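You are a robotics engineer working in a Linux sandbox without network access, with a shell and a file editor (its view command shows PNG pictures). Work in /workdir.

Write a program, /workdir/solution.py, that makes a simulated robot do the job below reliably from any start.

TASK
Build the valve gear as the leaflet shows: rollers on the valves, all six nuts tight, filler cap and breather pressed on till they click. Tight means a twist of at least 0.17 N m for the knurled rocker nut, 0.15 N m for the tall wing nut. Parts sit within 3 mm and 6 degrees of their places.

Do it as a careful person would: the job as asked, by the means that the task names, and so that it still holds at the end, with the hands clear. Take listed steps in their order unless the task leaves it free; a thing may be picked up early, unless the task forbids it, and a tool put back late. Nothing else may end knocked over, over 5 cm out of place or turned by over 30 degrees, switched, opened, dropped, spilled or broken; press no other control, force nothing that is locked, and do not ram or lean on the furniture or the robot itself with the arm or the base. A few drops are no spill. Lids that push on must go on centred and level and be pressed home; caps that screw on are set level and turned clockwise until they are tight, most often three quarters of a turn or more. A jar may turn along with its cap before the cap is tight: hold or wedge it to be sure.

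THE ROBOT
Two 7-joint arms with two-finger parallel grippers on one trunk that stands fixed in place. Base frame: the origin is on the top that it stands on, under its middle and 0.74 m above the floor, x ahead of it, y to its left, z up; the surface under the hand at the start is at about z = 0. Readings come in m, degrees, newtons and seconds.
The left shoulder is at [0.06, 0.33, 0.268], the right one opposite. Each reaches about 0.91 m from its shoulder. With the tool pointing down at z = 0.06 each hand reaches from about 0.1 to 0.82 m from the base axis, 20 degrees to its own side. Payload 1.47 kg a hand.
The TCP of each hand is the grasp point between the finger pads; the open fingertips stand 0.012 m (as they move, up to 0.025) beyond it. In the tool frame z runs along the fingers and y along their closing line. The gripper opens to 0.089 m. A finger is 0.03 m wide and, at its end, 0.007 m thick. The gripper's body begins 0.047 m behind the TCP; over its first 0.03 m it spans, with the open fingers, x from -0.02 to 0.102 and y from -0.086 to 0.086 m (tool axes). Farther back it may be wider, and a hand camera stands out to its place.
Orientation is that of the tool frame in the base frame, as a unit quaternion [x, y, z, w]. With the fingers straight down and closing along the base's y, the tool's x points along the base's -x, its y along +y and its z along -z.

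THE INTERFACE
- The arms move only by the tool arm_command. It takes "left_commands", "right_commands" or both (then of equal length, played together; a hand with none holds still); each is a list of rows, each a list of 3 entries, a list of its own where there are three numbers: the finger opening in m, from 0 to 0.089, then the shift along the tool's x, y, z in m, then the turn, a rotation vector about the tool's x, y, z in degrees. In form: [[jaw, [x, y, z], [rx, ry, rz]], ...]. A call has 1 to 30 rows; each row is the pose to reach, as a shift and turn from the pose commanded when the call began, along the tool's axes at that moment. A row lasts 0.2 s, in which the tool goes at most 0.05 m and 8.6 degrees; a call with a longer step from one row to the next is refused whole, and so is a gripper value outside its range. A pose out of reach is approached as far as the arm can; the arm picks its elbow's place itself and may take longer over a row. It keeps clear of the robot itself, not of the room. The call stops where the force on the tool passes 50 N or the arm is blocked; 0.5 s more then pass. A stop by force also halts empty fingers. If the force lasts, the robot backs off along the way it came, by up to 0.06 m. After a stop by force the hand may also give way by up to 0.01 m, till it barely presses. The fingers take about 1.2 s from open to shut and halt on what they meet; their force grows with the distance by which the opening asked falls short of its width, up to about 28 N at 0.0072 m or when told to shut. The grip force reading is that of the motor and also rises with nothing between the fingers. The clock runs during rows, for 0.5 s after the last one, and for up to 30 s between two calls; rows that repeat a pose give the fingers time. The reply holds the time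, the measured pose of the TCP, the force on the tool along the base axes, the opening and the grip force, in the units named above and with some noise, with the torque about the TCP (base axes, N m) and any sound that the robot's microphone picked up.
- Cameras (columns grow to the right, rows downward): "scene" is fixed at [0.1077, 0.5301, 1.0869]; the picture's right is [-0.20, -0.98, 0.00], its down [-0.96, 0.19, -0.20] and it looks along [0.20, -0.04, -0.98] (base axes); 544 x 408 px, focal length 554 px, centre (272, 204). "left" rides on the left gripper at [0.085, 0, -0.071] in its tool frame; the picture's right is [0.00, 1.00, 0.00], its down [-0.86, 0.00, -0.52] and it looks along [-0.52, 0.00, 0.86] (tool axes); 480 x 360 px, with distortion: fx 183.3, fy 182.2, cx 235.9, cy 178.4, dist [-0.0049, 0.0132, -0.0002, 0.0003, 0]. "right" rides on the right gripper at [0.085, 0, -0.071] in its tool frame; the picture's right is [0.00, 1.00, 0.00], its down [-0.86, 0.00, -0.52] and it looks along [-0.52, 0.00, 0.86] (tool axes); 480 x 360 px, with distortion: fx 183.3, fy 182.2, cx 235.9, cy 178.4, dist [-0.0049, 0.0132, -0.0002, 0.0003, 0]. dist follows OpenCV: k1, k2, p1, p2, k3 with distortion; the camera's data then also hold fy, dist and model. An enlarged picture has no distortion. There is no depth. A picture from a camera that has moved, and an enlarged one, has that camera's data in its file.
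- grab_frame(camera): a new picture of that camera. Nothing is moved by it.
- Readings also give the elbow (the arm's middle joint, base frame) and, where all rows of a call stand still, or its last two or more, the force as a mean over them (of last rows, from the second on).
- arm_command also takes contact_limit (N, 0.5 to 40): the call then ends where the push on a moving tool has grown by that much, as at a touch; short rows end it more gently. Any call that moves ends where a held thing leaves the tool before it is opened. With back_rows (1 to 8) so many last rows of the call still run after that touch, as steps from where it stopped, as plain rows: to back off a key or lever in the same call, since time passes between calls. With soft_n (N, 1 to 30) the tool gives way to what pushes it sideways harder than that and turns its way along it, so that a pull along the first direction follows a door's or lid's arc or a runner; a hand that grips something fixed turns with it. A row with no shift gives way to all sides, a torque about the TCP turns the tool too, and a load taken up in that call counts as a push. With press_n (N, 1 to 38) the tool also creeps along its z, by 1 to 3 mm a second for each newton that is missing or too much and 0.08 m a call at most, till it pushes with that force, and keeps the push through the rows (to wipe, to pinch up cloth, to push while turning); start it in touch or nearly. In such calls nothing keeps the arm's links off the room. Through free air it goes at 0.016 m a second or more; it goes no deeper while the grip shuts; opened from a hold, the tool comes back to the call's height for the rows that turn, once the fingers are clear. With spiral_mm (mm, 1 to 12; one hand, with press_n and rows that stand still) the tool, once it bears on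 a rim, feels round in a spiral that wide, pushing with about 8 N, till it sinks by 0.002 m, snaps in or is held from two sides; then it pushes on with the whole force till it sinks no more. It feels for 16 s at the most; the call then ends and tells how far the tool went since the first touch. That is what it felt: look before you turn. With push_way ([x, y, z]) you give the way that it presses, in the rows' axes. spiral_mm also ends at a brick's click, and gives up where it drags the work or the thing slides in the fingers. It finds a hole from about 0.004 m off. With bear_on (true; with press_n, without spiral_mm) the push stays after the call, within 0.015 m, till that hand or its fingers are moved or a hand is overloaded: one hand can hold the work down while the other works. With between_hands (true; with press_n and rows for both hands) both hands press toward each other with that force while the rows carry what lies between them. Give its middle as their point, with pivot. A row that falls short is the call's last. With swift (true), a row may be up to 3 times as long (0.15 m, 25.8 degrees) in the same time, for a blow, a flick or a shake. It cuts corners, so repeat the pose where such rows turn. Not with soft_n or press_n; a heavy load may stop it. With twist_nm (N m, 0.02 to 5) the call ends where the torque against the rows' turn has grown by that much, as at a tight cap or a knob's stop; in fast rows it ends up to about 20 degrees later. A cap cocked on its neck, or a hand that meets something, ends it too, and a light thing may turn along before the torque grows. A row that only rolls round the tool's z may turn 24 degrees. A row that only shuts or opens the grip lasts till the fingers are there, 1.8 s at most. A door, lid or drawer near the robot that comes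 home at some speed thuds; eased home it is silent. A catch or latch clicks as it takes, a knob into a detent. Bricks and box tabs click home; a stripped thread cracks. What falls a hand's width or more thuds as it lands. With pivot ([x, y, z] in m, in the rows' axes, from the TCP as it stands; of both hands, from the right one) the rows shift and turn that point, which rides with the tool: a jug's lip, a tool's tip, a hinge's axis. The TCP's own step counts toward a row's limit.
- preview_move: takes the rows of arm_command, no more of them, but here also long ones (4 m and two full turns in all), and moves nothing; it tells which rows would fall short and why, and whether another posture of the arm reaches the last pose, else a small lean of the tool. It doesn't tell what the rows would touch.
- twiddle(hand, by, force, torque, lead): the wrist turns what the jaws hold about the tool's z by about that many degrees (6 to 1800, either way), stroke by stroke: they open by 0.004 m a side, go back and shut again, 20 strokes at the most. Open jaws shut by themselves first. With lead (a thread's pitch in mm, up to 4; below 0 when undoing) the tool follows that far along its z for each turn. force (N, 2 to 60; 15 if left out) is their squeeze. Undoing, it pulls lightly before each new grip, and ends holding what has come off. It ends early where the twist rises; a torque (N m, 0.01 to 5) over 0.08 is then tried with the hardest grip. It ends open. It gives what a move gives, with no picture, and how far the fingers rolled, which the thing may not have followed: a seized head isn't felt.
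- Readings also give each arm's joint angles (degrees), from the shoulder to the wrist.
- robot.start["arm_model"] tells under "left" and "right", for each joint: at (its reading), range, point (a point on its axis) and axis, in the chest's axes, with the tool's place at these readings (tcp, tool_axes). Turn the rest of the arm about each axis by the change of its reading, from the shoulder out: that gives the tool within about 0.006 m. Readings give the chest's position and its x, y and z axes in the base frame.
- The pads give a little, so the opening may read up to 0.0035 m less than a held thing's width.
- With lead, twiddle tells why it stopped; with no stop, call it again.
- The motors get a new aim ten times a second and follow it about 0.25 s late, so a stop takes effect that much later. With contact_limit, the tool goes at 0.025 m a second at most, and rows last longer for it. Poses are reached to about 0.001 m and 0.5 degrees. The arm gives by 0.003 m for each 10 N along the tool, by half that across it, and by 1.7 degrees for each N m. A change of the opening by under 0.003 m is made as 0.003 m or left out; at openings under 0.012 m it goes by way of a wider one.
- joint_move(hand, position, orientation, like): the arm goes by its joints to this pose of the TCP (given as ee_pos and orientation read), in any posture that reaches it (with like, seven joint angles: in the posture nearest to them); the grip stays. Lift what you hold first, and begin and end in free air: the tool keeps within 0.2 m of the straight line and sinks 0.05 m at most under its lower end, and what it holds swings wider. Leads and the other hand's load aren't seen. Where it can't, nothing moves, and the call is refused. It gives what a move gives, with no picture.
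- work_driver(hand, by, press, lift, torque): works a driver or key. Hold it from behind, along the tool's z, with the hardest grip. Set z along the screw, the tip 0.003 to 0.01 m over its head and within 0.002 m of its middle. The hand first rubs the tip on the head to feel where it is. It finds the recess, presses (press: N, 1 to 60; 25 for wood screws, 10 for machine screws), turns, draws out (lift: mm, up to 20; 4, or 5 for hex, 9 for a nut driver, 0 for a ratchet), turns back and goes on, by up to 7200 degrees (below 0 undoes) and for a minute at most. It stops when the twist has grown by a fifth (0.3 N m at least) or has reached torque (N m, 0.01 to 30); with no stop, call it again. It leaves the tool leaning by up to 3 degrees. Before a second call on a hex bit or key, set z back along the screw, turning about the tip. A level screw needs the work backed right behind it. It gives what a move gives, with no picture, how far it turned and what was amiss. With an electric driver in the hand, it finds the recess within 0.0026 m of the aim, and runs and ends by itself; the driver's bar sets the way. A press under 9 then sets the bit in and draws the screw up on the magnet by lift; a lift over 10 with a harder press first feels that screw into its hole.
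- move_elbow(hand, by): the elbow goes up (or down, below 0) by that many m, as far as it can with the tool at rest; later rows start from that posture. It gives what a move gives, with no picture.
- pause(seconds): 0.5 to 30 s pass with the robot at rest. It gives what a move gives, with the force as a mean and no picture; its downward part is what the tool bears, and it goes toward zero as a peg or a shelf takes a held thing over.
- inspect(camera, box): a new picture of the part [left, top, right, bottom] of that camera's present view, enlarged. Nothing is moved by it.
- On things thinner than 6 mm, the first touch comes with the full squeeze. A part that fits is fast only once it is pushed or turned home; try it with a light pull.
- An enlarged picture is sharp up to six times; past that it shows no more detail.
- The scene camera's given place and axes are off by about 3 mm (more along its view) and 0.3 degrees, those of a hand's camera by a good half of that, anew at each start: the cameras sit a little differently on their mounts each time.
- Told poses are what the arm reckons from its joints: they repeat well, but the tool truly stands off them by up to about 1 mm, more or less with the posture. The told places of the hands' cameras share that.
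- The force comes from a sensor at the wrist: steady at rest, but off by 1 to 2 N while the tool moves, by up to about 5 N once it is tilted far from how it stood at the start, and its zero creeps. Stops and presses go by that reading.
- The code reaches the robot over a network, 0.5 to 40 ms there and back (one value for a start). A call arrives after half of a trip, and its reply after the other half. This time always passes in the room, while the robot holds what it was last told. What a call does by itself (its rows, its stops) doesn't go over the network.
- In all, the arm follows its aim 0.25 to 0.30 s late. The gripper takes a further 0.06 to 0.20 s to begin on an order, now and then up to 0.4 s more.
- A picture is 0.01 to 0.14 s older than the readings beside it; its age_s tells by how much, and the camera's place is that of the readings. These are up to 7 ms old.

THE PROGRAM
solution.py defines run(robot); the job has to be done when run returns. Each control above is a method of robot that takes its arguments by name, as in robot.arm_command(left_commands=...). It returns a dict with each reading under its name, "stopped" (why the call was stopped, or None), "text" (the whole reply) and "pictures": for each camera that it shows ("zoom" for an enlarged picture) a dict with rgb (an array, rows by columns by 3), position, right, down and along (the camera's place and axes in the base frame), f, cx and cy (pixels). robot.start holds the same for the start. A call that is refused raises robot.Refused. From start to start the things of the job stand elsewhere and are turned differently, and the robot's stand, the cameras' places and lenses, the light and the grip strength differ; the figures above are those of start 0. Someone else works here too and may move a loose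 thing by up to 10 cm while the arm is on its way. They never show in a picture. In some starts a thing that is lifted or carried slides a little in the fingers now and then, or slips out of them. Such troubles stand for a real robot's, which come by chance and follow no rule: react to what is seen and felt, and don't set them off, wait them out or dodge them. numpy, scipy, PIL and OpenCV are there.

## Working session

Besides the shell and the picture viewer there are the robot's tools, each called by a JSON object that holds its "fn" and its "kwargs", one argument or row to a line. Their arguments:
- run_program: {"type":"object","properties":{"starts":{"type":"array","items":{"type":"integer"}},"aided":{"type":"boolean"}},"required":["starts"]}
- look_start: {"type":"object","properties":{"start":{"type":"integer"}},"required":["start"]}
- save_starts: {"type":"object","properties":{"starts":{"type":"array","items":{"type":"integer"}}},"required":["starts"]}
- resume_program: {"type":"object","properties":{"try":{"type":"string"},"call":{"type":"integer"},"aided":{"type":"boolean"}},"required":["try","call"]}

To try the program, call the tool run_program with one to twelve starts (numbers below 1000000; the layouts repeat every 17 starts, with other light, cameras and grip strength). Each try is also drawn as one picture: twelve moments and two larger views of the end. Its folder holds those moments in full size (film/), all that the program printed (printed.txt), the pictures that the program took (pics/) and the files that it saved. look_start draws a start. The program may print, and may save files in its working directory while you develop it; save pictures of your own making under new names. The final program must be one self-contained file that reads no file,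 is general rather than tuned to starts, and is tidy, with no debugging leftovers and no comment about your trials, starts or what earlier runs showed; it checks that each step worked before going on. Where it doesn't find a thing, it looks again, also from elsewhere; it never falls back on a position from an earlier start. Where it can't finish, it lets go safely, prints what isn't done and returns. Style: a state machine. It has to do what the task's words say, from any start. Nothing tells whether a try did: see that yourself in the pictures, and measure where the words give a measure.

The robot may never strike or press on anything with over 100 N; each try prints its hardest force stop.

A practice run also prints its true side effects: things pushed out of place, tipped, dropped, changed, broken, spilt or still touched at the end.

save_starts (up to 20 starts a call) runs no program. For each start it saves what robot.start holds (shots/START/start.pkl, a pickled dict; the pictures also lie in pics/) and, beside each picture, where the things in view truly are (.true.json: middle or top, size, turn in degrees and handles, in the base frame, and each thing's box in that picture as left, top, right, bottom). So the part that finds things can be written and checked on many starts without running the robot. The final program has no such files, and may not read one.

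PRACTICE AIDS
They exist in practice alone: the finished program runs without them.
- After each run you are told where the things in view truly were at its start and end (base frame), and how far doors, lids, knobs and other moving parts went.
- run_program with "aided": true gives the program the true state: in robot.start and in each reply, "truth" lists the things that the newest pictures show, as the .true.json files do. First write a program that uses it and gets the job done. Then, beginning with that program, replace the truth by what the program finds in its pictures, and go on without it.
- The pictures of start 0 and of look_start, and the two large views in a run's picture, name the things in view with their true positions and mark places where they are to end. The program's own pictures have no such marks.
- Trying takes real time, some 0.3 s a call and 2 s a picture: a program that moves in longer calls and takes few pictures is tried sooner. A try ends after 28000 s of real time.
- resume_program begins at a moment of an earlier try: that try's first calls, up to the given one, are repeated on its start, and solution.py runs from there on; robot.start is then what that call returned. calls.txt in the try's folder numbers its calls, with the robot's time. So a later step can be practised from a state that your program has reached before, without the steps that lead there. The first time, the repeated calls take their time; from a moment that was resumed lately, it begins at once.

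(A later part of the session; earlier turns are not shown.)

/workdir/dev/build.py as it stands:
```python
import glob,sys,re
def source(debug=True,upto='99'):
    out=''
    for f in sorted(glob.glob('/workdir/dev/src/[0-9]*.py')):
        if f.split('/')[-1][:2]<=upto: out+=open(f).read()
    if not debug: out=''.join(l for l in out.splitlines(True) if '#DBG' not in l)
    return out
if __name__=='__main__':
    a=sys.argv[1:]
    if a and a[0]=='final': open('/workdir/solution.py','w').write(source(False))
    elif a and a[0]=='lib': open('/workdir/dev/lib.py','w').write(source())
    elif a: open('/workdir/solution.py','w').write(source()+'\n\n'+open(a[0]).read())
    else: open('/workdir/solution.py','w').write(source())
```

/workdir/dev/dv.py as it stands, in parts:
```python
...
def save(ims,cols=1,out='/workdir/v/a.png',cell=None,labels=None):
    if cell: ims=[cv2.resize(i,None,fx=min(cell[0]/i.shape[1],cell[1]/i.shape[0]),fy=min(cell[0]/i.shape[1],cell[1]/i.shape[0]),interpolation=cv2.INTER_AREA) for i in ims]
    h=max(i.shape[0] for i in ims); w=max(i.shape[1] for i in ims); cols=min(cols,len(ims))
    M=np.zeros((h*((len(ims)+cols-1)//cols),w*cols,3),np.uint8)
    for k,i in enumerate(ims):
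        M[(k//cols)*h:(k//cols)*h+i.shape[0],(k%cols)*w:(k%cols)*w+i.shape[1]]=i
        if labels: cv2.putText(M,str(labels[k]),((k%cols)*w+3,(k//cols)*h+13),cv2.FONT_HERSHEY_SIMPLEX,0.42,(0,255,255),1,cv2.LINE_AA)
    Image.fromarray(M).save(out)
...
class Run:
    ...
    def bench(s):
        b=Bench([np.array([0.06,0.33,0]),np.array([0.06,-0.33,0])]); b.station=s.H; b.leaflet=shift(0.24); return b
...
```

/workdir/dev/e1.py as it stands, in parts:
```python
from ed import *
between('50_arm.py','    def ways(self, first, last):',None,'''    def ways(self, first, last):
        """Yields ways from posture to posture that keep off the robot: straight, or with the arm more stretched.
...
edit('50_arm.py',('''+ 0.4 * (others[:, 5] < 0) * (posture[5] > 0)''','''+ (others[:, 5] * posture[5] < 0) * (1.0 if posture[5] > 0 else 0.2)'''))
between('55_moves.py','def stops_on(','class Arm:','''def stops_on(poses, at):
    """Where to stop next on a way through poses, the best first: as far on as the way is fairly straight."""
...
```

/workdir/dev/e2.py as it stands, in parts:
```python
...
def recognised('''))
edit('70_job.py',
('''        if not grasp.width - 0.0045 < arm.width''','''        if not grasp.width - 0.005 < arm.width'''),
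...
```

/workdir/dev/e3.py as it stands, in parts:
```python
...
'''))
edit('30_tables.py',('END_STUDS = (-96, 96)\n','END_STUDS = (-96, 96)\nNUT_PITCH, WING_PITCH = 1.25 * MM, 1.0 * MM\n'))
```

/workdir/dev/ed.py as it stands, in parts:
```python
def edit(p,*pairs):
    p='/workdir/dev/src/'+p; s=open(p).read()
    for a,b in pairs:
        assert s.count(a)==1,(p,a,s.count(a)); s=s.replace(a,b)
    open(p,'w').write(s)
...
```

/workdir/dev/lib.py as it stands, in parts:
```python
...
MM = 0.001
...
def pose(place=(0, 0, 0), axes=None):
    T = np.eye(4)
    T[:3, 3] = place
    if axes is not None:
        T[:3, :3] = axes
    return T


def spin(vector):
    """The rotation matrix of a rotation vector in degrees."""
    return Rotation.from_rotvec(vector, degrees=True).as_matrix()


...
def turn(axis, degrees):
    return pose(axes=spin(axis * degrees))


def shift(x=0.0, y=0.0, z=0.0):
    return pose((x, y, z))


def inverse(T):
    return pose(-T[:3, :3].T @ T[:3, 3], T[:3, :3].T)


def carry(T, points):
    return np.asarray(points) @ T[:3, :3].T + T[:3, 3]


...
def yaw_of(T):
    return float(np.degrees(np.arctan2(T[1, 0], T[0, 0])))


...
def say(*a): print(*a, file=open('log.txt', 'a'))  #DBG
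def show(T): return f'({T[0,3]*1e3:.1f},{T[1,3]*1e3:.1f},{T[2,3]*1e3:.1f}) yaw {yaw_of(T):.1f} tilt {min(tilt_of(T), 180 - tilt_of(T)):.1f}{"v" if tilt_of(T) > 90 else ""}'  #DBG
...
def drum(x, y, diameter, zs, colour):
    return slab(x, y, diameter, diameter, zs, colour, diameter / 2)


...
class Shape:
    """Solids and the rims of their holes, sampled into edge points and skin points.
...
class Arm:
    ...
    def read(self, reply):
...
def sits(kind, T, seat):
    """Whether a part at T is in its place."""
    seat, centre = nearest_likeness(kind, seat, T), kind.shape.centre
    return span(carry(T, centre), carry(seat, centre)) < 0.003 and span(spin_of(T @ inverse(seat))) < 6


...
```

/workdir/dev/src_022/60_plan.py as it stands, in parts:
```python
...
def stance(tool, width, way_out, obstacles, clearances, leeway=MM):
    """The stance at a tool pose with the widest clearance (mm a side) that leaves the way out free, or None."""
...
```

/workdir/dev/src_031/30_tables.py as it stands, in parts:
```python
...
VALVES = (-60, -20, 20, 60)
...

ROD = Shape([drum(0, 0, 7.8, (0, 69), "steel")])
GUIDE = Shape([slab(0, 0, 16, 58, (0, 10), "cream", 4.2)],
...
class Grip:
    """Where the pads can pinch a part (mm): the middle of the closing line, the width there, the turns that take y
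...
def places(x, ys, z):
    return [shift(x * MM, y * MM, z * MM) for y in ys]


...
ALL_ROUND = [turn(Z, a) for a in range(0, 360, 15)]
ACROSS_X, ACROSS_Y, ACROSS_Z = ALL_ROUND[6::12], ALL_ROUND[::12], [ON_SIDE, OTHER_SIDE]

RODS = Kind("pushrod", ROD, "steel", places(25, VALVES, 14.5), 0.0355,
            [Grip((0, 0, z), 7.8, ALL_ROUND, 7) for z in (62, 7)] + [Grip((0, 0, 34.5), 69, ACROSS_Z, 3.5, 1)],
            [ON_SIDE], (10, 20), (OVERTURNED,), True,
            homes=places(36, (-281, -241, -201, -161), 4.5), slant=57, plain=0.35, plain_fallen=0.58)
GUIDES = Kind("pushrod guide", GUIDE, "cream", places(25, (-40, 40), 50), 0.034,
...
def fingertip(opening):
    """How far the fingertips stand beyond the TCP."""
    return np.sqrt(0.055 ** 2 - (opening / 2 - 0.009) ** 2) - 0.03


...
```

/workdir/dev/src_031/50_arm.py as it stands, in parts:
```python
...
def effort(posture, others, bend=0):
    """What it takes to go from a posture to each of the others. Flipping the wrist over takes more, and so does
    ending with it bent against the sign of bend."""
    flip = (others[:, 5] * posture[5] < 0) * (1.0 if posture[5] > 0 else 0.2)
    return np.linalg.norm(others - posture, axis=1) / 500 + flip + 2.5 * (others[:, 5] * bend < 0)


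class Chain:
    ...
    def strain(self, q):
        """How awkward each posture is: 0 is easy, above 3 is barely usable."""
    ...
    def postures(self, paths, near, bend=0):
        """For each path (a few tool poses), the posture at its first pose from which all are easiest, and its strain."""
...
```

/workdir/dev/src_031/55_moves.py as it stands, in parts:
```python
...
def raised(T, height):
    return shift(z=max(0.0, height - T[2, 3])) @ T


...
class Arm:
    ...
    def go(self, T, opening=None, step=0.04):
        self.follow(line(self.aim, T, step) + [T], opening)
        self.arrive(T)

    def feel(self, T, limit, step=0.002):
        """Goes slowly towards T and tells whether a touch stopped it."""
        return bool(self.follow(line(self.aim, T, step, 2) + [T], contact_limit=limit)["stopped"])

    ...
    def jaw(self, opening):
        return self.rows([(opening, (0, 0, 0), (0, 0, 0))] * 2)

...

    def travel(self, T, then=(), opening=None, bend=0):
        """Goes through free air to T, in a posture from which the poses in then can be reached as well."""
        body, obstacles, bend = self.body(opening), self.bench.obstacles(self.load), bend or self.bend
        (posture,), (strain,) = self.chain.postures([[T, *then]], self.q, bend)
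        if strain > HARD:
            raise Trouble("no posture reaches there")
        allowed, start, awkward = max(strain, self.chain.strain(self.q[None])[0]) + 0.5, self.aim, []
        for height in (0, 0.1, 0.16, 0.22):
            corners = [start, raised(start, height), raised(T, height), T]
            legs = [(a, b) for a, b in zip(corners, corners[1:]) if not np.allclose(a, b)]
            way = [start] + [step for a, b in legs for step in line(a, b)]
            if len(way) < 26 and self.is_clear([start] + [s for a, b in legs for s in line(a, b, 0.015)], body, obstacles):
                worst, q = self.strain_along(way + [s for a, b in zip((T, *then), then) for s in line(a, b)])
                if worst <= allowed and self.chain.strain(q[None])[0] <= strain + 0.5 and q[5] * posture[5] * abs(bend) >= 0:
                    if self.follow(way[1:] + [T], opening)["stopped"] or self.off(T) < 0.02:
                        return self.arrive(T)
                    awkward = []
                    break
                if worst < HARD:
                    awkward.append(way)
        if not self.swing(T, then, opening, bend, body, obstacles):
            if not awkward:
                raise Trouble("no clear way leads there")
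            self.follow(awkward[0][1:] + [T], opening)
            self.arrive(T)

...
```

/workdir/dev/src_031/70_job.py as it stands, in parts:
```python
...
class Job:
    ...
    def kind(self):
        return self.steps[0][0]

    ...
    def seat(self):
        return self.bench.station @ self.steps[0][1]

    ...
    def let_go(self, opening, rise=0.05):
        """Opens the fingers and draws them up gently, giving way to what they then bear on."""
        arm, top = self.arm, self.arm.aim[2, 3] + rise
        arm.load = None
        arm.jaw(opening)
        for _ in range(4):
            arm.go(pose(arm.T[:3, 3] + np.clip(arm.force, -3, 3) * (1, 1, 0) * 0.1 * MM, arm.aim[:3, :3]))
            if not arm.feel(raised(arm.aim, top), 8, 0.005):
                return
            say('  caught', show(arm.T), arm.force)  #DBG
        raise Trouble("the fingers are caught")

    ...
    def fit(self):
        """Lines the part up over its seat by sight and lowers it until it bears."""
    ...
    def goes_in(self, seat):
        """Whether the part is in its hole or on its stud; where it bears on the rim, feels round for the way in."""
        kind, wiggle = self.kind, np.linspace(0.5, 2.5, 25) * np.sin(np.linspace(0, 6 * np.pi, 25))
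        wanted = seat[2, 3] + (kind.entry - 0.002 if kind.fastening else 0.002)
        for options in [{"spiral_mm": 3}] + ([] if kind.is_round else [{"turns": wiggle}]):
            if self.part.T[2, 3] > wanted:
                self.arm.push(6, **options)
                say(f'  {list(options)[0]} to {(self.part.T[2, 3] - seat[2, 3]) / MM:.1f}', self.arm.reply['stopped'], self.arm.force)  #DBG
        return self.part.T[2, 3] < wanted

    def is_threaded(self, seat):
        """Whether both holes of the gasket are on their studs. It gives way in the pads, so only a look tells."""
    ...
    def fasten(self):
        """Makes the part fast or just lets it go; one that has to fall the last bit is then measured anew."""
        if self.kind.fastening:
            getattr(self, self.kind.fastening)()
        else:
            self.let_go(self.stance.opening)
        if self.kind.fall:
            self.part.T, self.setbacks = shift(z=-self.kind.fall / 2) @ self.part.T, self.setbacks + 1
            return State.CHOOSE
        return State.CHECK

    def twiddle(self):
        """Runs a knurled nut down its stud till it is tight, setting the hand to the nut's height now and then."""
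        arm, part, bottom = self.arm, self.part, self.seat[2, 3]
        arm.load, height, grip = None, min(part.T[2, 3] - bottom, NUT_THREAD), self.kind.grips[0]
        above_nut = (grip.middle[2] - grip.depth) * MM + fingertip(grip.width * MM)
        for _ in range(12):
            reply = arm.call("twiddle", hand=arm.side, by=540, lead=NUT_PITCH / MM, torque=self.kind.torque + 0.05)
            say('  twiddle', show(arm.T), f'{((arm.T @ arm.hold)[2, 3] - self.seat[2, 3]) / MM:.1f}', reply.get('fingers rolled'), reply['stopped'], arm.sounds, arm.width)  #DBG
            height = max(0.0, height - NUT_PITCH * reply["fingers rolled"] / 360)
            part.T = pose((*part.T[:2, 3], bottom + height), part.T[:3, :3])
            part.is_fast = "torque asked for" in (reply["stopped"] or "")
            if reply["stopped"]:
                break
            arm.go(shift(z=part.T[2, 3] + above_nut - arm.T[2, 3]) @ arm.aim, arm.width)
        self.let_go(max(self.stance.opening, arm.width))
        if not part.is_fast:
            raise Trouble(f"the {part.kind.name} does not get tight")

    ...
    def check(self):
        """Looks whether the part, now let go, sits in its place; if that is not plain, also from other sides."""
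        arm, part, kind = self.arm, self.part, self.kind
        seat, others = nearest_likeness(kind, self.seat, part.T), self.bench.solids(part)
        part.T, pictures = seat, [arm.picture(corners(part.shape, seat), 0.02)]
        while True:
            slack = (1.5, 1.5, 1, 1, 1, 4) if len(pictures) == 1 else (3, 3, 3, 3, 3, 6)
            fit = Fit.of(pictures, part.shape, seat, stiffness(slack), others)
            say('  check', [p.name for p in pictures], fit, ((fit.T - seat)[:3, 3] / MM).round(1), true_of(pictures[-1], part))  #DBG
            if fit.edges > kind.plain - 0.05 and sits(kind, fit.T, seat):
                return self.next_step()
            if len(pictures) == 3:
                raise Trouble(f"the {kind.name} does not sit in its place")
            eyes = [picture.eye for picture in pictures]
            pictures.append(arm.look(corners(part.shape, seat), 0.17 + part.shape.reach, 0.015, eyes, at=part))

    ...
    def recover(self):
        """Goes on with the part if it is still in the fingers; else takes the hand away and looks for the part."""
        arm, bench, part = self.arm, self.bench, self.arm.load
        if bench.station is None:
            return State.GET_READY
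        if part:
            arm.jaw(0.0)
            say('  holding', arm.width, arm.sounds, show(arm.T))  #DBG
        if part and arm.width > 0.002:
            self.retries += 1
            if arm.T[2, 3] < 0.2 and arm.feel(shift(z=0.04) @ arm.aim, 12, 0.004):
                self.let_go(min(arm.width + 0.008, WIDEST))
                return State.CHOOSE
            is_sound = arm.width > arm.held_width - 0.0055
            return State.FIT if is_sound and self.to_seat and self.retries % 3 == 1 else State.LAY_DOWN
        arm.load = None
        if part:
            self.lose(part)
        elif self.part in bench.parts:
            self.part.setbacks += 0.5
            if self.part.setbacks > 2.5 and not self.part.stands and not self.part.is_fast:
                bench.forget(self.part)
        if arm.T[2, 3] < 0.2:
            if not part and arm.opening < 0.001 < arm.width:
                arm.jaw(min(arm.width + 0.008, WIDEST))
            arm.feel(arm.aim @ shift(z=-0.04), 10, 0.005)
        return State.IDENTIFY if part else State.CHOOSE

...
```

```bash
cd /workdir; cat > /tmp/e.py <<'EOF'
from ed import *
edit('30_tables.py',
('ROD = Shape([drum(0, 0, 7.8, (0, 69), "steel")])',
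 'ROD = Shape([drum(0, 0, 8, (4, 66), "steel"), drum(0, 0, 6.7, (1.1, 68.9), "steel"), drum(0, 0, 3.9, (0, 70), "steel")])'),
('places(25, VALVES, 14.5), 0.0355,','places(25, VALVES, 14), 0.036,'),
('[Grip((0, 0, z), 7.8, ALL_ROUND, 7) for z in (62, 7)] + [Grip((0, 0, 34.5), 69, ACROSS_Z, 3.5, 1)],',
 '[Grip((0, 0, z), 8, ALL_ROUND, 8) for z in (62, 8)] + [Grip((0, 0, 35), 70, ACROSS_Z, 3.5, 1)],'),
('(-281, -241, -201, -161), 4.5)','(-281, -241, -201, -161), 4)'))
edit('50_arm.py',
('''    """What it takes to go from a posture to each of the others. Flipping the wrist over takes more, and so does
    ending with it bent against the sign of bend."""
    flip = (others[:, 5] * posture[5] < 0) * (1.0 if posture[5] > 0 else 0.2)''',
'''    """What it takes to go from a posture to each of the others. Flipping the wrist over takes more, flipping it
    back is welcome, and ending with it bent against the sign of bend takes most."""
    flip = (others[:, 5] * posture[5] < 0) * (1.0 if posture[5] > 0 else -0.4)'''))
edit('55_moves.py',
('''        body, obstacles, bend = self.body(opening), self.bench.obstacles(self.load), bend or self.bend
        (posture,), (strain,) = self.chain.postures([[T, *then]], self.q, bend)
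''','''        self.unwind()
        body, obstacles, bend = self.body(opening), self.bench.obstacles(self.load), bend or self.bend
        (posture,), (strain,) = self.chain.postures([[T, *then]], self.q, bend)
'''),
('''                if worst <= allowed and self.chain.strain(q[None])[0] <= strain + 0.5 and q[5] * posture[5] * abs(bend) >= 0:
''','''                is_bent_right = q[5] * posture[5] > 0 or not bend and q[5] > 0
                if worst <= allowed and self.chain.strain(q[None])[0] <= strain + 0.5 and is_bent_right:
'''),
('''    def travel(self, T, then=()''','''    def unwind(self):
        """Rolls the wrist back from the end of its range, where screwing may have left it."""
        if abs(self.q[6]) > 168:
            self.feel(self.aim @ turn(Z, 18 * np.sign(self.q[6])), 8)

    def travel(self, T, then=()'''))
edit('70_job.py',
('''        for _ in range(4):
            arm.go(pose(arm.T[:3, 3] + np.clip''','''        for limit in (8, 12, 18, 25):
            arm.go(pose(arm.T[:3, 3] + np.clip'''),
('raised(arm.aim, top), 8, 0.005)','raised(arm.aim, top), limit, 0.005)'),
('''        for options in [{"spiral_mm": 3}] + ([] if kind.is_round else [{"turns": wiggle}]):
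            if self.part.T[2, 3] > wanted:
''','''        if kind is RODS and not self.taps_in(seat):
            return False
        for options in [{"spiral_mm": 3}] + ([] if kind.is_round else [{"turns": wiggle}]):
            if self.part.T[2, 3] > wanted:
'''),
('''        return self.part.T[2, 3] < wanted

''','''        return seat[2, 3] - 0.005 < self.part.T[2, 3] < wanted

    def taps_in(self, seat):
        """Whether a rod gets past the rim of its hole. It is lifted from try to try: dragging would turn it in the pads."""
        arm, below_rim = self.arm, seat[2, 3] + self.kind.entry - 0.008
        home = shift(z=-0.002) @ seat @ inverse(arm.hold)
        for heading in (0, 180, 90, 270):
            if self.part.T[2, 3] > below_rim:
                tool = pose(spin(Z * (yaw_of(home) + heading)) @ X * 2 * MM) @ home
                arm.go(shift(z=0.006) @ arm.aim)
                arm.go(raised(tool, arm.aim[2, 3]))
                arm.feel(tool, 4)
                say(f'  tap {heading} to {(self.part.T[2, 3] - seat[2, 3]) / MM:.1f}', arm.force)  #DBG
        return self.part.T[2, 3] < below_rim

'''),
('''        if self.kind.fastening:
            getattr(self, self.kind.fastening)()
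        else:
            self.let_go(self.stance.opening)
        if self.kind.fall:
''','''        getattr(self, self.kind.fastening or ("slip_out" if self.kind.fall else "leave"))()
        if self.kind.fall:
'''),
('''    def twiddle(self):''','''    def leave(self):
        self.let_go(self.stance.opening)

    def slip_out(self):
        """Lets the gasket fall. The inner finger has no room beside the rockers, so it leans out before it rises."""
        arm, opening = self.arm, self.stance.opening
        arm.load = None
        arm.jaw(opening)
        tips = carry(arm.aim, (0, 0, fingertip(opening) - 0.005))
        along = self.seat[:3, 1] * np.sign(carry(inverse(self.seat), tips)[0])
        arm.feel(pose(tips) @ turn(along, 10) @ pose(-tips) @ arm.aim, 10)
        say('  leant', show(arm.T), arm.force, arm.width, arm.reply['stopped'])  #DBG
        arm.feel(arm.aim @ shift(z=-0.03), 10, 0.003)
        say('  slipped out', show(arm.T), arm.force, arm.width, arm.reply['stopped'])  #DBG
        self.let_go(opening, 0.03)

    def twiddle(self):'''),
('if fit.edges > kind.plain - 0.05 and sits(kind, fit.T, seat):','if fit.edges > kind.plain + (0.1, 0.0, -0.05)[len(pictures) - 1] and sits(kind, fit.T, seat):'),
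('''            arm.feel(arm.aim @ shift(z=-0.04), 10, 0.005)
''','''            clear = arm.aim @ shift(z=-0.04)
            if arm.feel(clear, 10, 0.005):
                arm.feel(clear, 25, 0.005)
'''))
EOF
cd dev; PYTHONPATH=. python3 /tmp/e.py; cd ..; grep -n "cover" -A12 runs/0{26,30,31}_*/log.txt | grep -B8 -A3 "spiral_mm to 2[45]" | cut -c1-250 | head -80
```

```text
runs/026_start86/log.txt-520-  gripped 0.0267 [-0.3 -0.3  0.5] [-0.   0.   0.6]
runs/026_start86/log.txt-521-  true 
runs/026_start86/log.txt-522-  hold 896 <(449.6,200.0,55.3) yaw 2.6 tilt 0.0 m935 e0.63 t0.81> [-0.1 -0.3  0.1] [ 0. -0.  0.] <(449.8,200.0,55.2) yaw 2.5 tilt 0.1 m937 e0.63 t0.80> [-0.1 -0.5  0.1] [ 0.  -0.1  0.1]
runs/026_start86/log.txt:523:1930 cpu175 FIT 5 cover
runs/026_start86/log.txt-524-  true 
runs/026_start86/log.txt-525-  hold 901 <(290.1,392.7,94.3) yaw 0.1 tilt 0.3 m979 e0.70 t0.76> [-0.   0.4 -0.1] [-0.2  0.  -0. ] <(289.9,392.8,94.4) yaw 0.2 tilt 0.4 m999 e0.70 t0.77> [ 0.   0.6 -0.1] [-0.4  0.  -0.1]
runs/026_start86/log.txt-526-  head <(291.2,393.0,-0.0) yaw 0.3 tilt 0.1 m61 e0.33 t0.52> [ 0.6  0.3 -0.2] error 1.3
runs/026_start86/log.txt-527-  lowered 0 to 29.0 [-0.4  0.2  0.4] [0.09, 0.23, 0.01] stopped in row 4 (left hand): the force on the tool changed by as much as was asked; the commanded pose now lies on the row's line, as far along as the tool got
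runs/026_start86/log.txt-528-  spiral_mm to 25.0 None [-0.3  0.6  3.3]
runs/026_start86/log.txt-529-  turns to 24.8 None [0.  0.  3.5]
runs/026_start86/log.txt-530-  true 
runs/026_start86/log.txt-531-  hold 908 <(291.5,392.3,79.6) yaw -0.1 tilt 0.3 m880 e0.66 t0.73> [-0.1 -0.1 -0.9] [ 0.1  0.  -0.1] <(291.5,392.3,80.7) yaw -0.2 tilt 0.3 m938 e0.70 t0.72> [-0.1 -0.2 -2. ] [ 0.1 -0.4 -0. ]
runs/026_start86/log.txt-532-  head <(290.6,393.3,0.4) yaw 0.1 tilt 0.1 m162 e0.33 t0.63> [-0.   0.7  0.1] error 1.3
runs/026_start86/log.txt-533-  lowered 1 to 25.1 [ 0.3  0.1 -1.8] [0.01, 0.04, 0.01] stopped in row 3 (left hand): the force on the tool changed by as much as was asked; the commanded pose now lies on the row's line, as far along as the tool got
runs/026_start86/log.txt-534-  spiral_mm to 24.2 None [0.2 1.1 3.2]
runs/026_start86/log.txt-535-  turns to 24.0 None [0.7 0.  3.4]
runs/026_start86/log.txt:536:TROUBLE FIT the cover does not go home
runs/026_start86/log.txt:537:1992 cpu176 RECOVER 5 cover
runs/026_start86/log.txt-538-  holding 0.0272  (292.7,391.6,172.5) yaw -105.3 tilt 0.3v
runs/026_start86/log.txt:539:1997 cpu176 FIT 5 cover
runs/026_start86/log.txt-540-  true 
runs/026_start86/log.txt-541-  hold 919 <(290.7,392.5,80.9) yaw 0.5 tilt 0.1 m907 e0.68 t0.73> [ 0.5  0.  -1.2] [ 0.   0.2 -0.2] <(290.6,392.4,81.8) yaw 0.5 tilt 0.3 m960 e0.71 t0.73> [ 0.6  0.  -2.1] [-0.  -0.1 -0.2]
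runs/026_start86/log.txt-542-  head <(290.7,392.8,0.6) yaw 0.1 tilt 0.0 m187 e0.36 t0.64> [0.1 0.1 0.4] error 0.9
runs/026_start86/log.txt-543-  lowered 0 to 25.2 [ 0.1 -0.1 -2.1] [0.02, 0.01, 0.01] stopped in row 4 (left hand): the force on the tool changed by as much as was asked; the commanded pose now lies on the row's line, as far along as the tool got
runs/026_start86/log.txt-544-  spiral_mm to 24.2 None [-0.2 -0.8  4.2]
runs/026_start86/log.txt-545-  turns to 24.1 None [ 0.1 -0.5  5.1]
runs/026_start86/log.txt-546-  true 
runs/026_start86/log.txt-547-  hold 927 <(290.9,392.0,80.2) yaw 0.2 tilt 0.2 m921 e0.69 t0.73> [ 0.5 -0.  -1.1] [-0.   0.1  0.3] <(290.8,392.0,80.8) yaw 0.1 tilt 0.0 m969 e0.72 t0.73> [ 0.5 -0.  -1.7] [-0.1 -0.   0.4]
runs/026_start86/log.txt-548-  head <(290.7,392.2,0.6) yaw 0.1 tilt 0.1 m149 e0.30 t0.64> [ 0.  -0.5  0.3] error 0.5
runs/026_start86/log.txt-549-  lowered 1 to 25.0 [ 0.3 -0.2 -1.7] [0.0, 0.05, 0.0] stopped in row 3 (left hand): the force on the tool changed by as much as was asked; the commanded pose now lies on the row's line, as far along as the tool got
runs/026_start86/log.txt-550-  spiral_mm to 24.0 None [ 0.6 -0.3  2.9]
runs/026_start86/log.txt-551-  turns to 23.9 None [0.3 0.1 3.1]
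runs/026_start86/log.txt:552:TROUBLE FIT the cover does not go home
runs/026_start86/log.txt:553:2055 cpu177 RECOVER 5 cover
```

```bash
cd /workdir; grep -l "no grasp reaches" runs/0*/log.txt | tr '\n' ' '; echo; for f in $(grep -l "no grasp reaches" runs/02[3-9]*/log.txt runs/03*/log.txt); do echo "== $f"; grep -B7 "no grasp reaches" $f | grep "examined\|TROUBLE\|third" | cut -c1-150 | head -8; done; echo; grep -h "  plan " runs/02[3-9]*/log.txt runs/03*/log.txt | awk '{print $2, int($NF)}' | sort -k1,1 -k2,2n | uniq -c | tr '\n' ';'
```

```text
runs/014_start0/log.txt runs/014_start10/log.txt runs/014_start3/log.txt runs/017_start0/log.txt runs/020_start37/log.txt runs/022_start34/log.txt runs/022_start35/log.txt runs/022_start36/log.txt runs/022_start37/log.txt runs/022_start38/log.txt runs/022_start39/log.txt runs/022_start40/log.txt runs/022_start41/log.txt runs/022_start42/log.txt runs/022_start43/log.txt runs/022_start45/log.txt runs/024_start52/log.txt runs/024_start55/log.txt runs/024_start56/log.txt runs/024_start64/log.txt runs/024_start66/log.txt runs/025_start70/log.txt runs/025_start73/log.txt runs/025_start77/log.txt runs/025_start78/log.txt runs/025_start84/log.txt runs/030_start98/log.txt runs/031_start106/log.txt 
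== runs/024_start52/log.txt
TROUBLE PLAN no grasp reaches the knurled nut
== runs/024_start55/log.txt
  third view 184 <(486.0,461.5,5.9) yaw 112.8 tilt 89.9 m263 e0.83 t1.00>
TROUBLE PLAN no grasp reaches the pushrod
  examined pushrod [267, 269] <(488.7,448.8,14.2) yaw -178.3 tilt 88.2v m221 e0.78 t1.00> from (486.0,461.5,5.9) yaw 90.9 tilt 89.9
  third view 271 <(487.9,518.2,8.3) yaw -79.1 tilt 89.9 m275 e0.79 t1.00>
TROUBLE PLAN no grasp reaches the pushrod
  examined pushrod [275, 277] <(487.9,518.1,16.3) yaw 1.0 tilt 89.9v m207 e0.67 t1.00> from (487.9,518.2,8.3) yaw -88.9 tilt 89.9
  third view 279 <(489.2,449.1,16.8) yaw -179.5 tilt 89.9 m300 e0.53 t0.99>
TROUBLE PLAN no grasp reaches the pushrod
== runs/024_start56/log.txt
  examined pushrod [820, 822] <(530.2,113.8,6.1) yaw -87.5 tilt 89.8v m217 e0.53 t0.97> from (529.3,127.7,-4.2) yaw 93.1 tilt 62.9
  third view 824 <(527.5,182.5,6.4) yaw -90.9 tilt 89.6 m305 e0.55 t0.91>
TROUBLE PLAN no grasp reaches the pushrod
  examined pushrod [827, 829] <(529.9,110.9,5.5) yaw -178.0 tilt 90.0 m178 e0.52 t0.86> from (527.5,182.5,6.4) yaw -87.8 tilt 89.6
  third view 831 <(530.0,110.7,6.2) yaw -92.4 tilt 89.8v m310 e0.57 t0.91>
TROUBLE PLAN no grasp reaches the pushrod
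  examined pushrod [834, 836] <(528.0,170.2,5.0) yaw 2.4 tilt 89.6 m234 e0.62 t0.95> from (527.5,179.6,5.9) yaw -87.9 tilt 89.8
  third view 838 <(527.9,170.4,5.2) yaw -176.7 tilt 89.6 m342 e0.63 t0.92>
== runs/024_start64/log.txt
  third view 759 <(301.4,389.7,33.8) yaw -90.7 tilt 68.1v m78 e0.41 t0.67>
TROUBLE PLAN no grasp reaches the wing nut
  examined wing nut [762, 764] <(305.0,391.3,20.9) yaw -90.6 tilt 78.6v m90 e0.48 t0.77> from (301.4,389.7,34.4) yaw -90.7 tilt 68.1v
  third view 770 <(305.4,391.3,22.1) yaw -90.1 tilt 78.8v m76 e0.37 t0.60>
TROUBLE PLAN no grasp reaches the wing nut
  examined wing nut [773, 777] <(307.3,398.8,7.9) yaw -89.5 tilt 81.3v m34 e0.43 t0.78> from (305.4,391.3,22.1) yaw -90.1 tilt 78.8v
  third view 779 <(308.0,391.3,0.8) yaw -92.2 tilt 87.4v m55 e0.50 t0.68>
TROUBLE PLAN no grasp reaches the wing nut
== runs/024_start66/log.txt
TROUBLE PLAN no grasp reaches the pushrod
  examined pushrod [275, 277] <(593.6,660.9,34.3) yaw -121.4 tilt 56.7v m132 e0.85 t1.00> from (543.8,693.6,3.6) yaw -41.9 tilt 69.1
  third view 279 <(544.5,698.1,3.5) yaw -36.7 tilt 55.8 m173 e0.49 t1.00>
TROUBLE PLAN no grasp reaches the pushrod
  examined pushrod [283, 285] <(548.6,699.7,14.7) yaw 40.2 tilt 81.9 m226 e0.75 t1.00> from (544.5,698.1,3.5) yaw -32.4 tilt 55.8
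  third view 287 <(548.2,695.3,7.6) yaw -30.2 tilt 73.5 m240 e0.78 t1.00>
TROUBLE PLAN no grasp reaches the pushrod
  examined pushrod [290, 292] <(539.4,696.2,-7.7) yaw 52.1 tilt 63.4 m241 e0.83 t1.00> from (548.2,695.3,7.6) yaw -44.1 tilt 73.5
== runs/025_start70/log.txt
TROUBLE PLAN no grasp reaches the pushrod
== runs/025_start73/log.txt
  third view 186 <(351.2,44.5,21.5) yaw 53.9 tilt 89.2v m306 e0.59 t0.99>
TROUBLE PLAN no grasp reaches the pushrod
  examined pushrod [189, 191] <(281.7,52.3,22.3) yaw 89.2 tilt 88.7v m196 e0.63 t0.80> from (282.2,44.1,20.5) yaw 0.4 tilt 89.2
  third view 196 <(274.9,52.5,3.7) yaw 92.8 tilt 89.8 m349 e0.65 t0.92>
TROUBLE PLAN no grasp reaches the pushrod
== runs/025_start77/log.txt
  examined wing nut [1159, 1161] <(159.2,287.6,6.2) yaw -163.1 tilt 89.8v m471 e0.61 t0.92> from (158.3,288.0,7.2) yaw -163.7 tilt 89.7v
  third view 1163 <(159.1,287.6,5.9) yaw -163.0 tilt 89.6v m697 e0.59 t0.91>
TROUBLE PLAN no grasp reaches the wing nut
  examined wing nut [1231, 1233] <(159.2,288.6,7.0) yaw -162.6 tilt 87.0v m480 e0.63 t0.91> from (159.3,288.7,3.7) yaw -162.1 tilt 89.5
  third view 1235 <(159.2,288.7,7.1) yaw -162.6 tilt 87.0v m710 e0.61 t0.92>
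TROUBLE PLAN no grasp reaches the wing nut
  examined wing nut [1284, 1286] <(159.1,289.0,7.4) yaw -162.2 tilt 85.8v m486 e0.65 t0.91> from (162.9,290.7,11.0) yaw -166.9 tilt 88.6
  third view 1290 <(159.5,288.0,6.6) yaw -162.6 tilt 89.6v m668 e0.57 t0.91>
== runs/025_start78/log.txt
  third view 192 <(327.1,352.7,2.7) yaw 158.8 tilt 89.7 m357 e0.68 t0.91>
TROUBLE PLAN no grasp reaches the pushrod
TROUBLE PLAN no grasp reaches the pushrod
  examined pushrod [336, 338] <(327.0,352.8,3.0) yaw -104.1 tilt 89.8 m265 e0.75 t0.91> from (259.9,369.1,3.4) yaw -14.0 tilt 90.0
  third view 340 <(327.0,352.8,2.9) yaw 163.5 tilt 89.9 m386 e0.75 t0.90>
TROUBLE PLAN no grasp reaches the pushrod
  examined pushrod [343, 346] <(326.9,352.9,2.4) yaw -104.2 tilt 89.9 m242 e0.68 t0.91> from (327.0,352.8,3.9) yaw 166.0 tilt 89.9
  third view 348 <(327.1,353.0,2.5) yaw 162.0 tilt 89.6 m384 e0.72 t0.91>
== runs/025_start84/log.txt
TROUBLE PLAN no grasp reaches the pushrod
  examined pushrod [313, 315] <(288.5,62.8,3.0) yaw 81.4 tilt 89.9v m226 e0.64 t0.92> from (287.6,62.8,4.3) yaw -8.6 tilt 90.0
  third view 317 <(356.7,52.3,3.6) yaw -9.2 tilt 89.9v m367 e0.70 t0.91>
TROUBLE PLAN no grasp reaches the pushrod
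== runs/030_start98/log.txt
  examined wing nut [767, 769] <(276.4,588.9,-28.9) yaw 89.9 tilt 58.0 m123 e0.59 t0.89> from (272.6,590.6,10.0) yaw 89.2 tilt 81.9
  third view 771 <(277.5,587.9,-31.7) yaw 89.6 tilt 56.5 m134 e0.45 t0.80>
TROUBLE PLAN no grasp reaches the wing nut
  examined wing nut [988, 993] <(291.1,396.2,40.7) yaw 4.3 tilt 0.3 m36 e0.44 t0.56> from (290.0,393.2,27.8) yaw 6.3 tilt 1.2
TROUBLE PLAN no grasp reaches the wing nut
== runs/031_start106/log.txt
TROUBLE PLAN no grasp reaches the pushrod
  third view 701 <(301.9,146.5,21.0) yaw 13.4 tilt 90.0v m299 e0.69 t0.96>
TROUBLE PLAN no grasp reaches the pushrod

     25 move 3;     18 move 4;     17 move 5;     12 move 6;     19 move 7;     14 move 8;      7 move 9;      9 move 10;      8 move 11;      7 move 12;      5 move 13;      3 move 14;      2 move 15;      3 move 16;      1 move 17;      2 move 18;      1 move 23;    603 seat 0;    149 seat 1;     77 seat 2;     26 seat 3;     16 seat 4;      6 seat 5;      2 seat 6;      4 seat 7;      2 seat 8;
```

```bash
cd /workdir; cat > /tmp/v.py <<'EOF'
from dv import *
L=[('024_start55',267),('024_start56',827),('024_start66',283),('025_start73',189),('025_start77',1159),('025_start78',336),('025_start84',313),('024_start64',762),('031_start106',701)]
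ims=[]
for n,k in L:
    f=glob.glob(f'/workdir/runs/{n}/pics/{k:03d}_*.png')[0]; ims.append(np.array(Image.open(f).convert('RGB')))
save(ims,3,cell=(440,330),labels=[f'{n} {k}' for n,k in L])
EOF
./py /tmp/v.py
```

```text
(no output)
```

View /workdir/v/a.png

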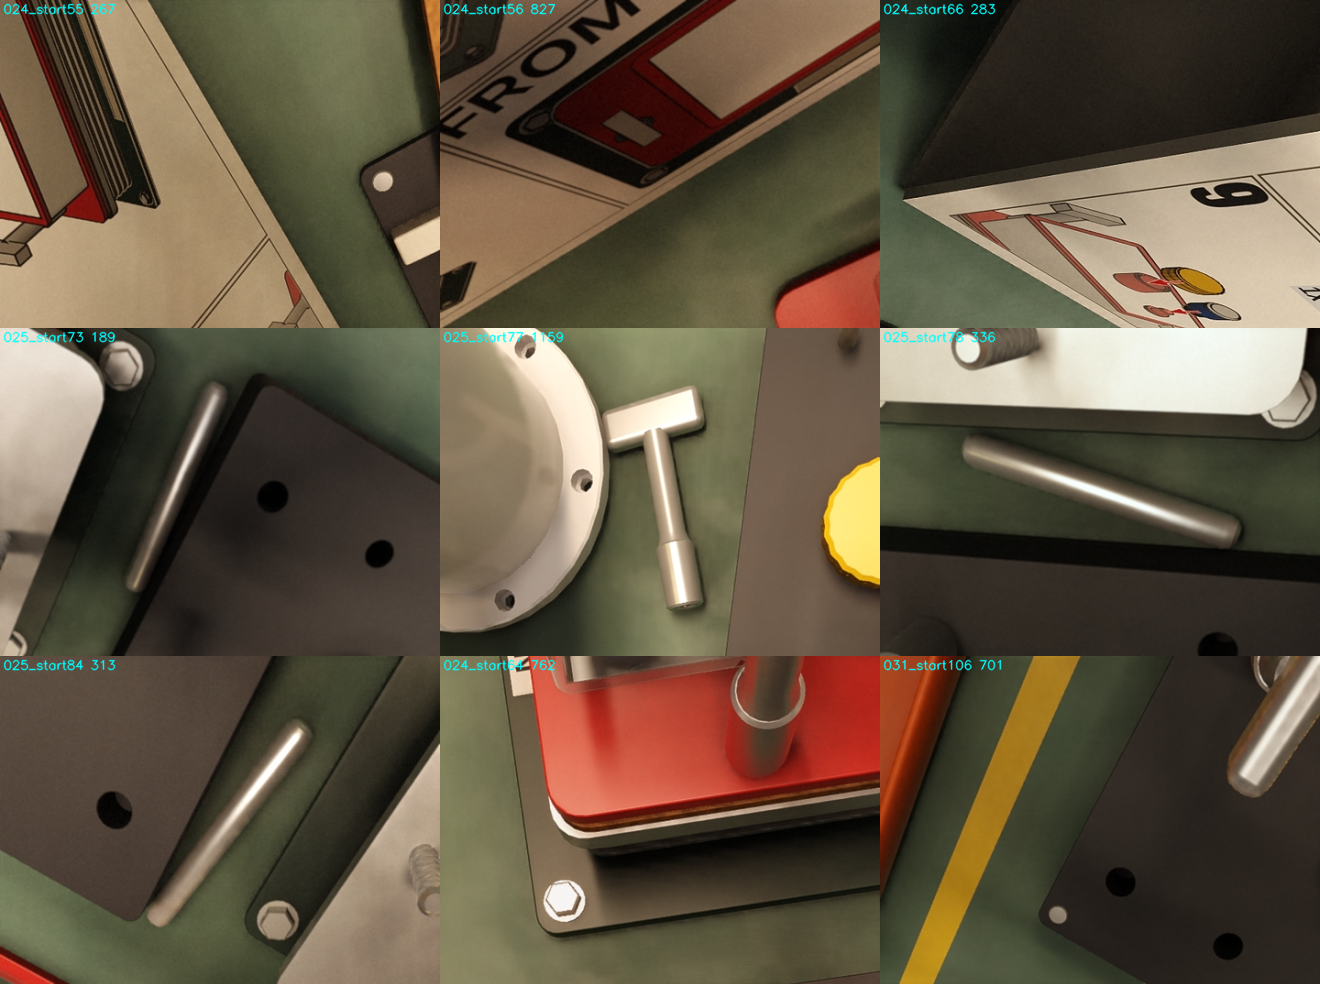

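```bash
cd /workdir; cat > /tmp/c.py <<'EOF'
import glob,re,collections
out=[]
for f in sorted(glob.glob('/workdir/runs/0*/log.txt')):
    if int(f.split('/')[-2][:3])<24: continue
    L=open(f).read().split('\n')
    for i,l in enumerate(L):
        if l.startswith('  plan '):
            c=float(l.split()[-1])
            if c<5.5: continue
            kind=' '.join(L[i+1].split()[4:]); res='?'
            for m in L[i+2:i+14]:
                if m.startswith('TROUBLE'): res=m[8:60]; break
                if re.match(r'\d+ cpu',m): res='ok'; break
            out.append((c,l.split()[1],kind,res,f.split('/')[-2]))
for o in sorted(out): 
    if o[0]>=7.5 or o[3]!='ok': print(*o)
EOF
python3 /tmp/c.py
```

```text
5.5 move wing nut PICK the fingers did not close on the wing nut 030_start98
5.6 move knurled nut PICK no clear way leads there 024_start53
5.6 seat pushrod guide PICK the arm fell short by 0.146 m: None 024_start52
5.7 move wing nut PICK the fingers did not close on the wing nut 030_start98
5.9 move wing nut PICK the fingers did not close on the wing nut 030_start98
6.1 move wing nut PICK the fingers did not close on the wing nut 030_start98
6.2 move wing nut PICK the wing nut is no longer where it was 030_start98
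6.4 seat pushrod guide PICK the arm fell short by 0.064 m: stopped in row 6 026_start86
6.5 seat pushrod guide PICK the arm fell short by 0.076 m: stopped in row 6 025_start69
6.8 move knurled nut PICK the knurled nut is no longer where it was 025_start71
6.9 move gasket PICK the fingers were stopped 0.005 m short of the g 031_start108
7.0 move gasket PICK the gasket is no longer where it was 025_start77
7.1 move pushrod guide PICK the arm fell short by 0.033 m: None 026_start86
7.1 seat pushrod guide PICK the arm fell short by 0.030 m: None 026_start86
7.2 move gasket PICK the fingers were stopped 0.009 m short of the g 031_start105
7.2 move knurled nut PICK the arm fell short by 0.000 m: stopped in row 2 025_start72
7.2 move pushrod guide PICK the arm fell short by 0.035 m: None 025_start69
7.2 move pushrod guide PICK the fingers did not close on the pushrod guide 030_start97
7.2 seat pushrod guide PICK the arm fell short by 0.032 m: None 025_start69
7.3 seat pushrod guide PICK the fingers did not close on the pushrod guide 030_start97
7.4 seat pushrod guide PICK the arm fell short by 0.018 m: stopped in row 7 026_start91
7.5 move knurled nut ok 031_start101
7.6 move knurled nut PICK the arm fell short by 0.100 m: None 026_start89
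7.8 move knurled nut PICK the arm fell short by 0.029 m: None 026_start92
8.0 move knurled nut ok 024_start52
8.1 move knurled nut ok 026_start92
8.1 move pushrod guide PICK the fingers did not close on the pushrod guide 030_start97
8.1 move pushrod guide PICK the pushrod guide does not show in the fingers 030_start100
8.2 move knurled nut ok 024_start67
8.2 move pushrod guide ok 024_start57
8.3 move knurled nut ok 031_start103
8.3 move pushrod guide PICK the fingers did not close on the pushrod guide 030_start97
8.4 move breather ok 024_start65
8.4 move rocker ok 025_start76
8.5 move rocker ok 025_start81
8.6 seat pushrod guide ok 031_start108
8.8 move rocker ok 025_start78
8.8 seat pushrod PICK the fingers did not close on the pushrod 024_start52
8.9 move knurled nut PICK the arm fell short by 0.101 m: None 026_start89
8.9 move rocker ok 025_start78
9.0 move knurled nut PICK the fingers were stopped 0.017 m short of the k 031_start103
9.2 move knurled nut PICK the fingers were stopped 0.018 m short of the k 025_start72
9.3 move pushrod guide PICK the pushrod guide is no longer where it was 025_start77
9.4 move knurled nut ok 025_start72
9.7 move pushrod PICK the fingers did not close on the pushrod 024_start52
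9.7 move pushrod guide PICK the fingers did not close on the pushrod guide 030_start97
9.9 move knurled nut ok 026_start86
10.1 move pushrod ok 024_start52
10.1 move pushrod guide PICK the fingers were stopped 0.030 m short of the p 030_start97
10.3 move knurled nut PICK the arm fell short by 0.034 m: None 026_start89
10.3 move rocker ok 025_start72
10.5 move pushrod guide PICK the fingers did not close on the pushrod guide 030_start97
10.6 move rocker ok 024_start59
10.9 move breather PICK the breather does not show in the fingers 024_start65
10.9 move breather PICK the fingers did not close on the breather 024_start65
10.9 move pushrod guide PICK the fingers did not close on the pushrod guide 030_start97
11.0 move gasket PICK the gasket did not come up 031_start105
11.1 move pushrod guide PICK the pushrod guide is no longer where it was 030_start97
11.3 move pushrod guide PICK the fingers did not close on the pushrod guide 030_start97
11.5 move knurled nut PICK the arm fell short by 0.102 m: None 026_start89
11.7 move pushrod PICK the fingers did not close on the pushrod 024_start52
11.7 move pushrod PICK the pushrod did not come up 024_start52
11.7 move pushrod guide ok 025_start78
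11.9 move pushrod guide PICK the fingers did not close on the pushrod guide 030_start97
12.1 move knurled nut PICK the arm fell short by 0.102 m: None 026_start89
12.2 move pushrod PICK the fingers did not close on the pushrod 024_start56
12.2 move pushrod guide PICK the fingers did not close on the pushrod guide 030_start97
12.6 move wing nut PICK the fingers did not close on the wing nut 030_start98
12.7 move knurled nut ok 026_start89
12.7 move pushrod PICK the fingers did not close on the pushrod 024_start52
12.8 move knurled nut ok 025_start77
13.0 move knurled nut PICK the arm fell short by 0.025 m: None 025_start69
13.0 move rocker PICK the rocker did not come up 025_start71
13.3 move rocker ok 025_start71
13.3 move rocker ok 025_start78
13.6 move knurled nut PICK the arm fell short by 0.035 m: None 025_start69
14.0 move pushrod PICK the fingers did not close on the pushrod 031_start106
14.1 move rocker ok 025_start78
14.5 move pushrod PICK the fingers did not close on the pushrod 031_start106
15.1 move pushrod PICK the fingers did not close on the pushrod 031_start106
15.8 move pushrod PICK the fingers did not close on the pushrod 031_start106
16.0 move knurled nut ok 031_start105
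16.0 move pushrod ok 031_start107
16.7 move knurled nut ok 031_start105
17.7 move rocker ok 025_start71
18.3 move rocker ok 025_start78
18.7 move rocker ok 025_start78
23.8 move rocker ok 025_start78
```

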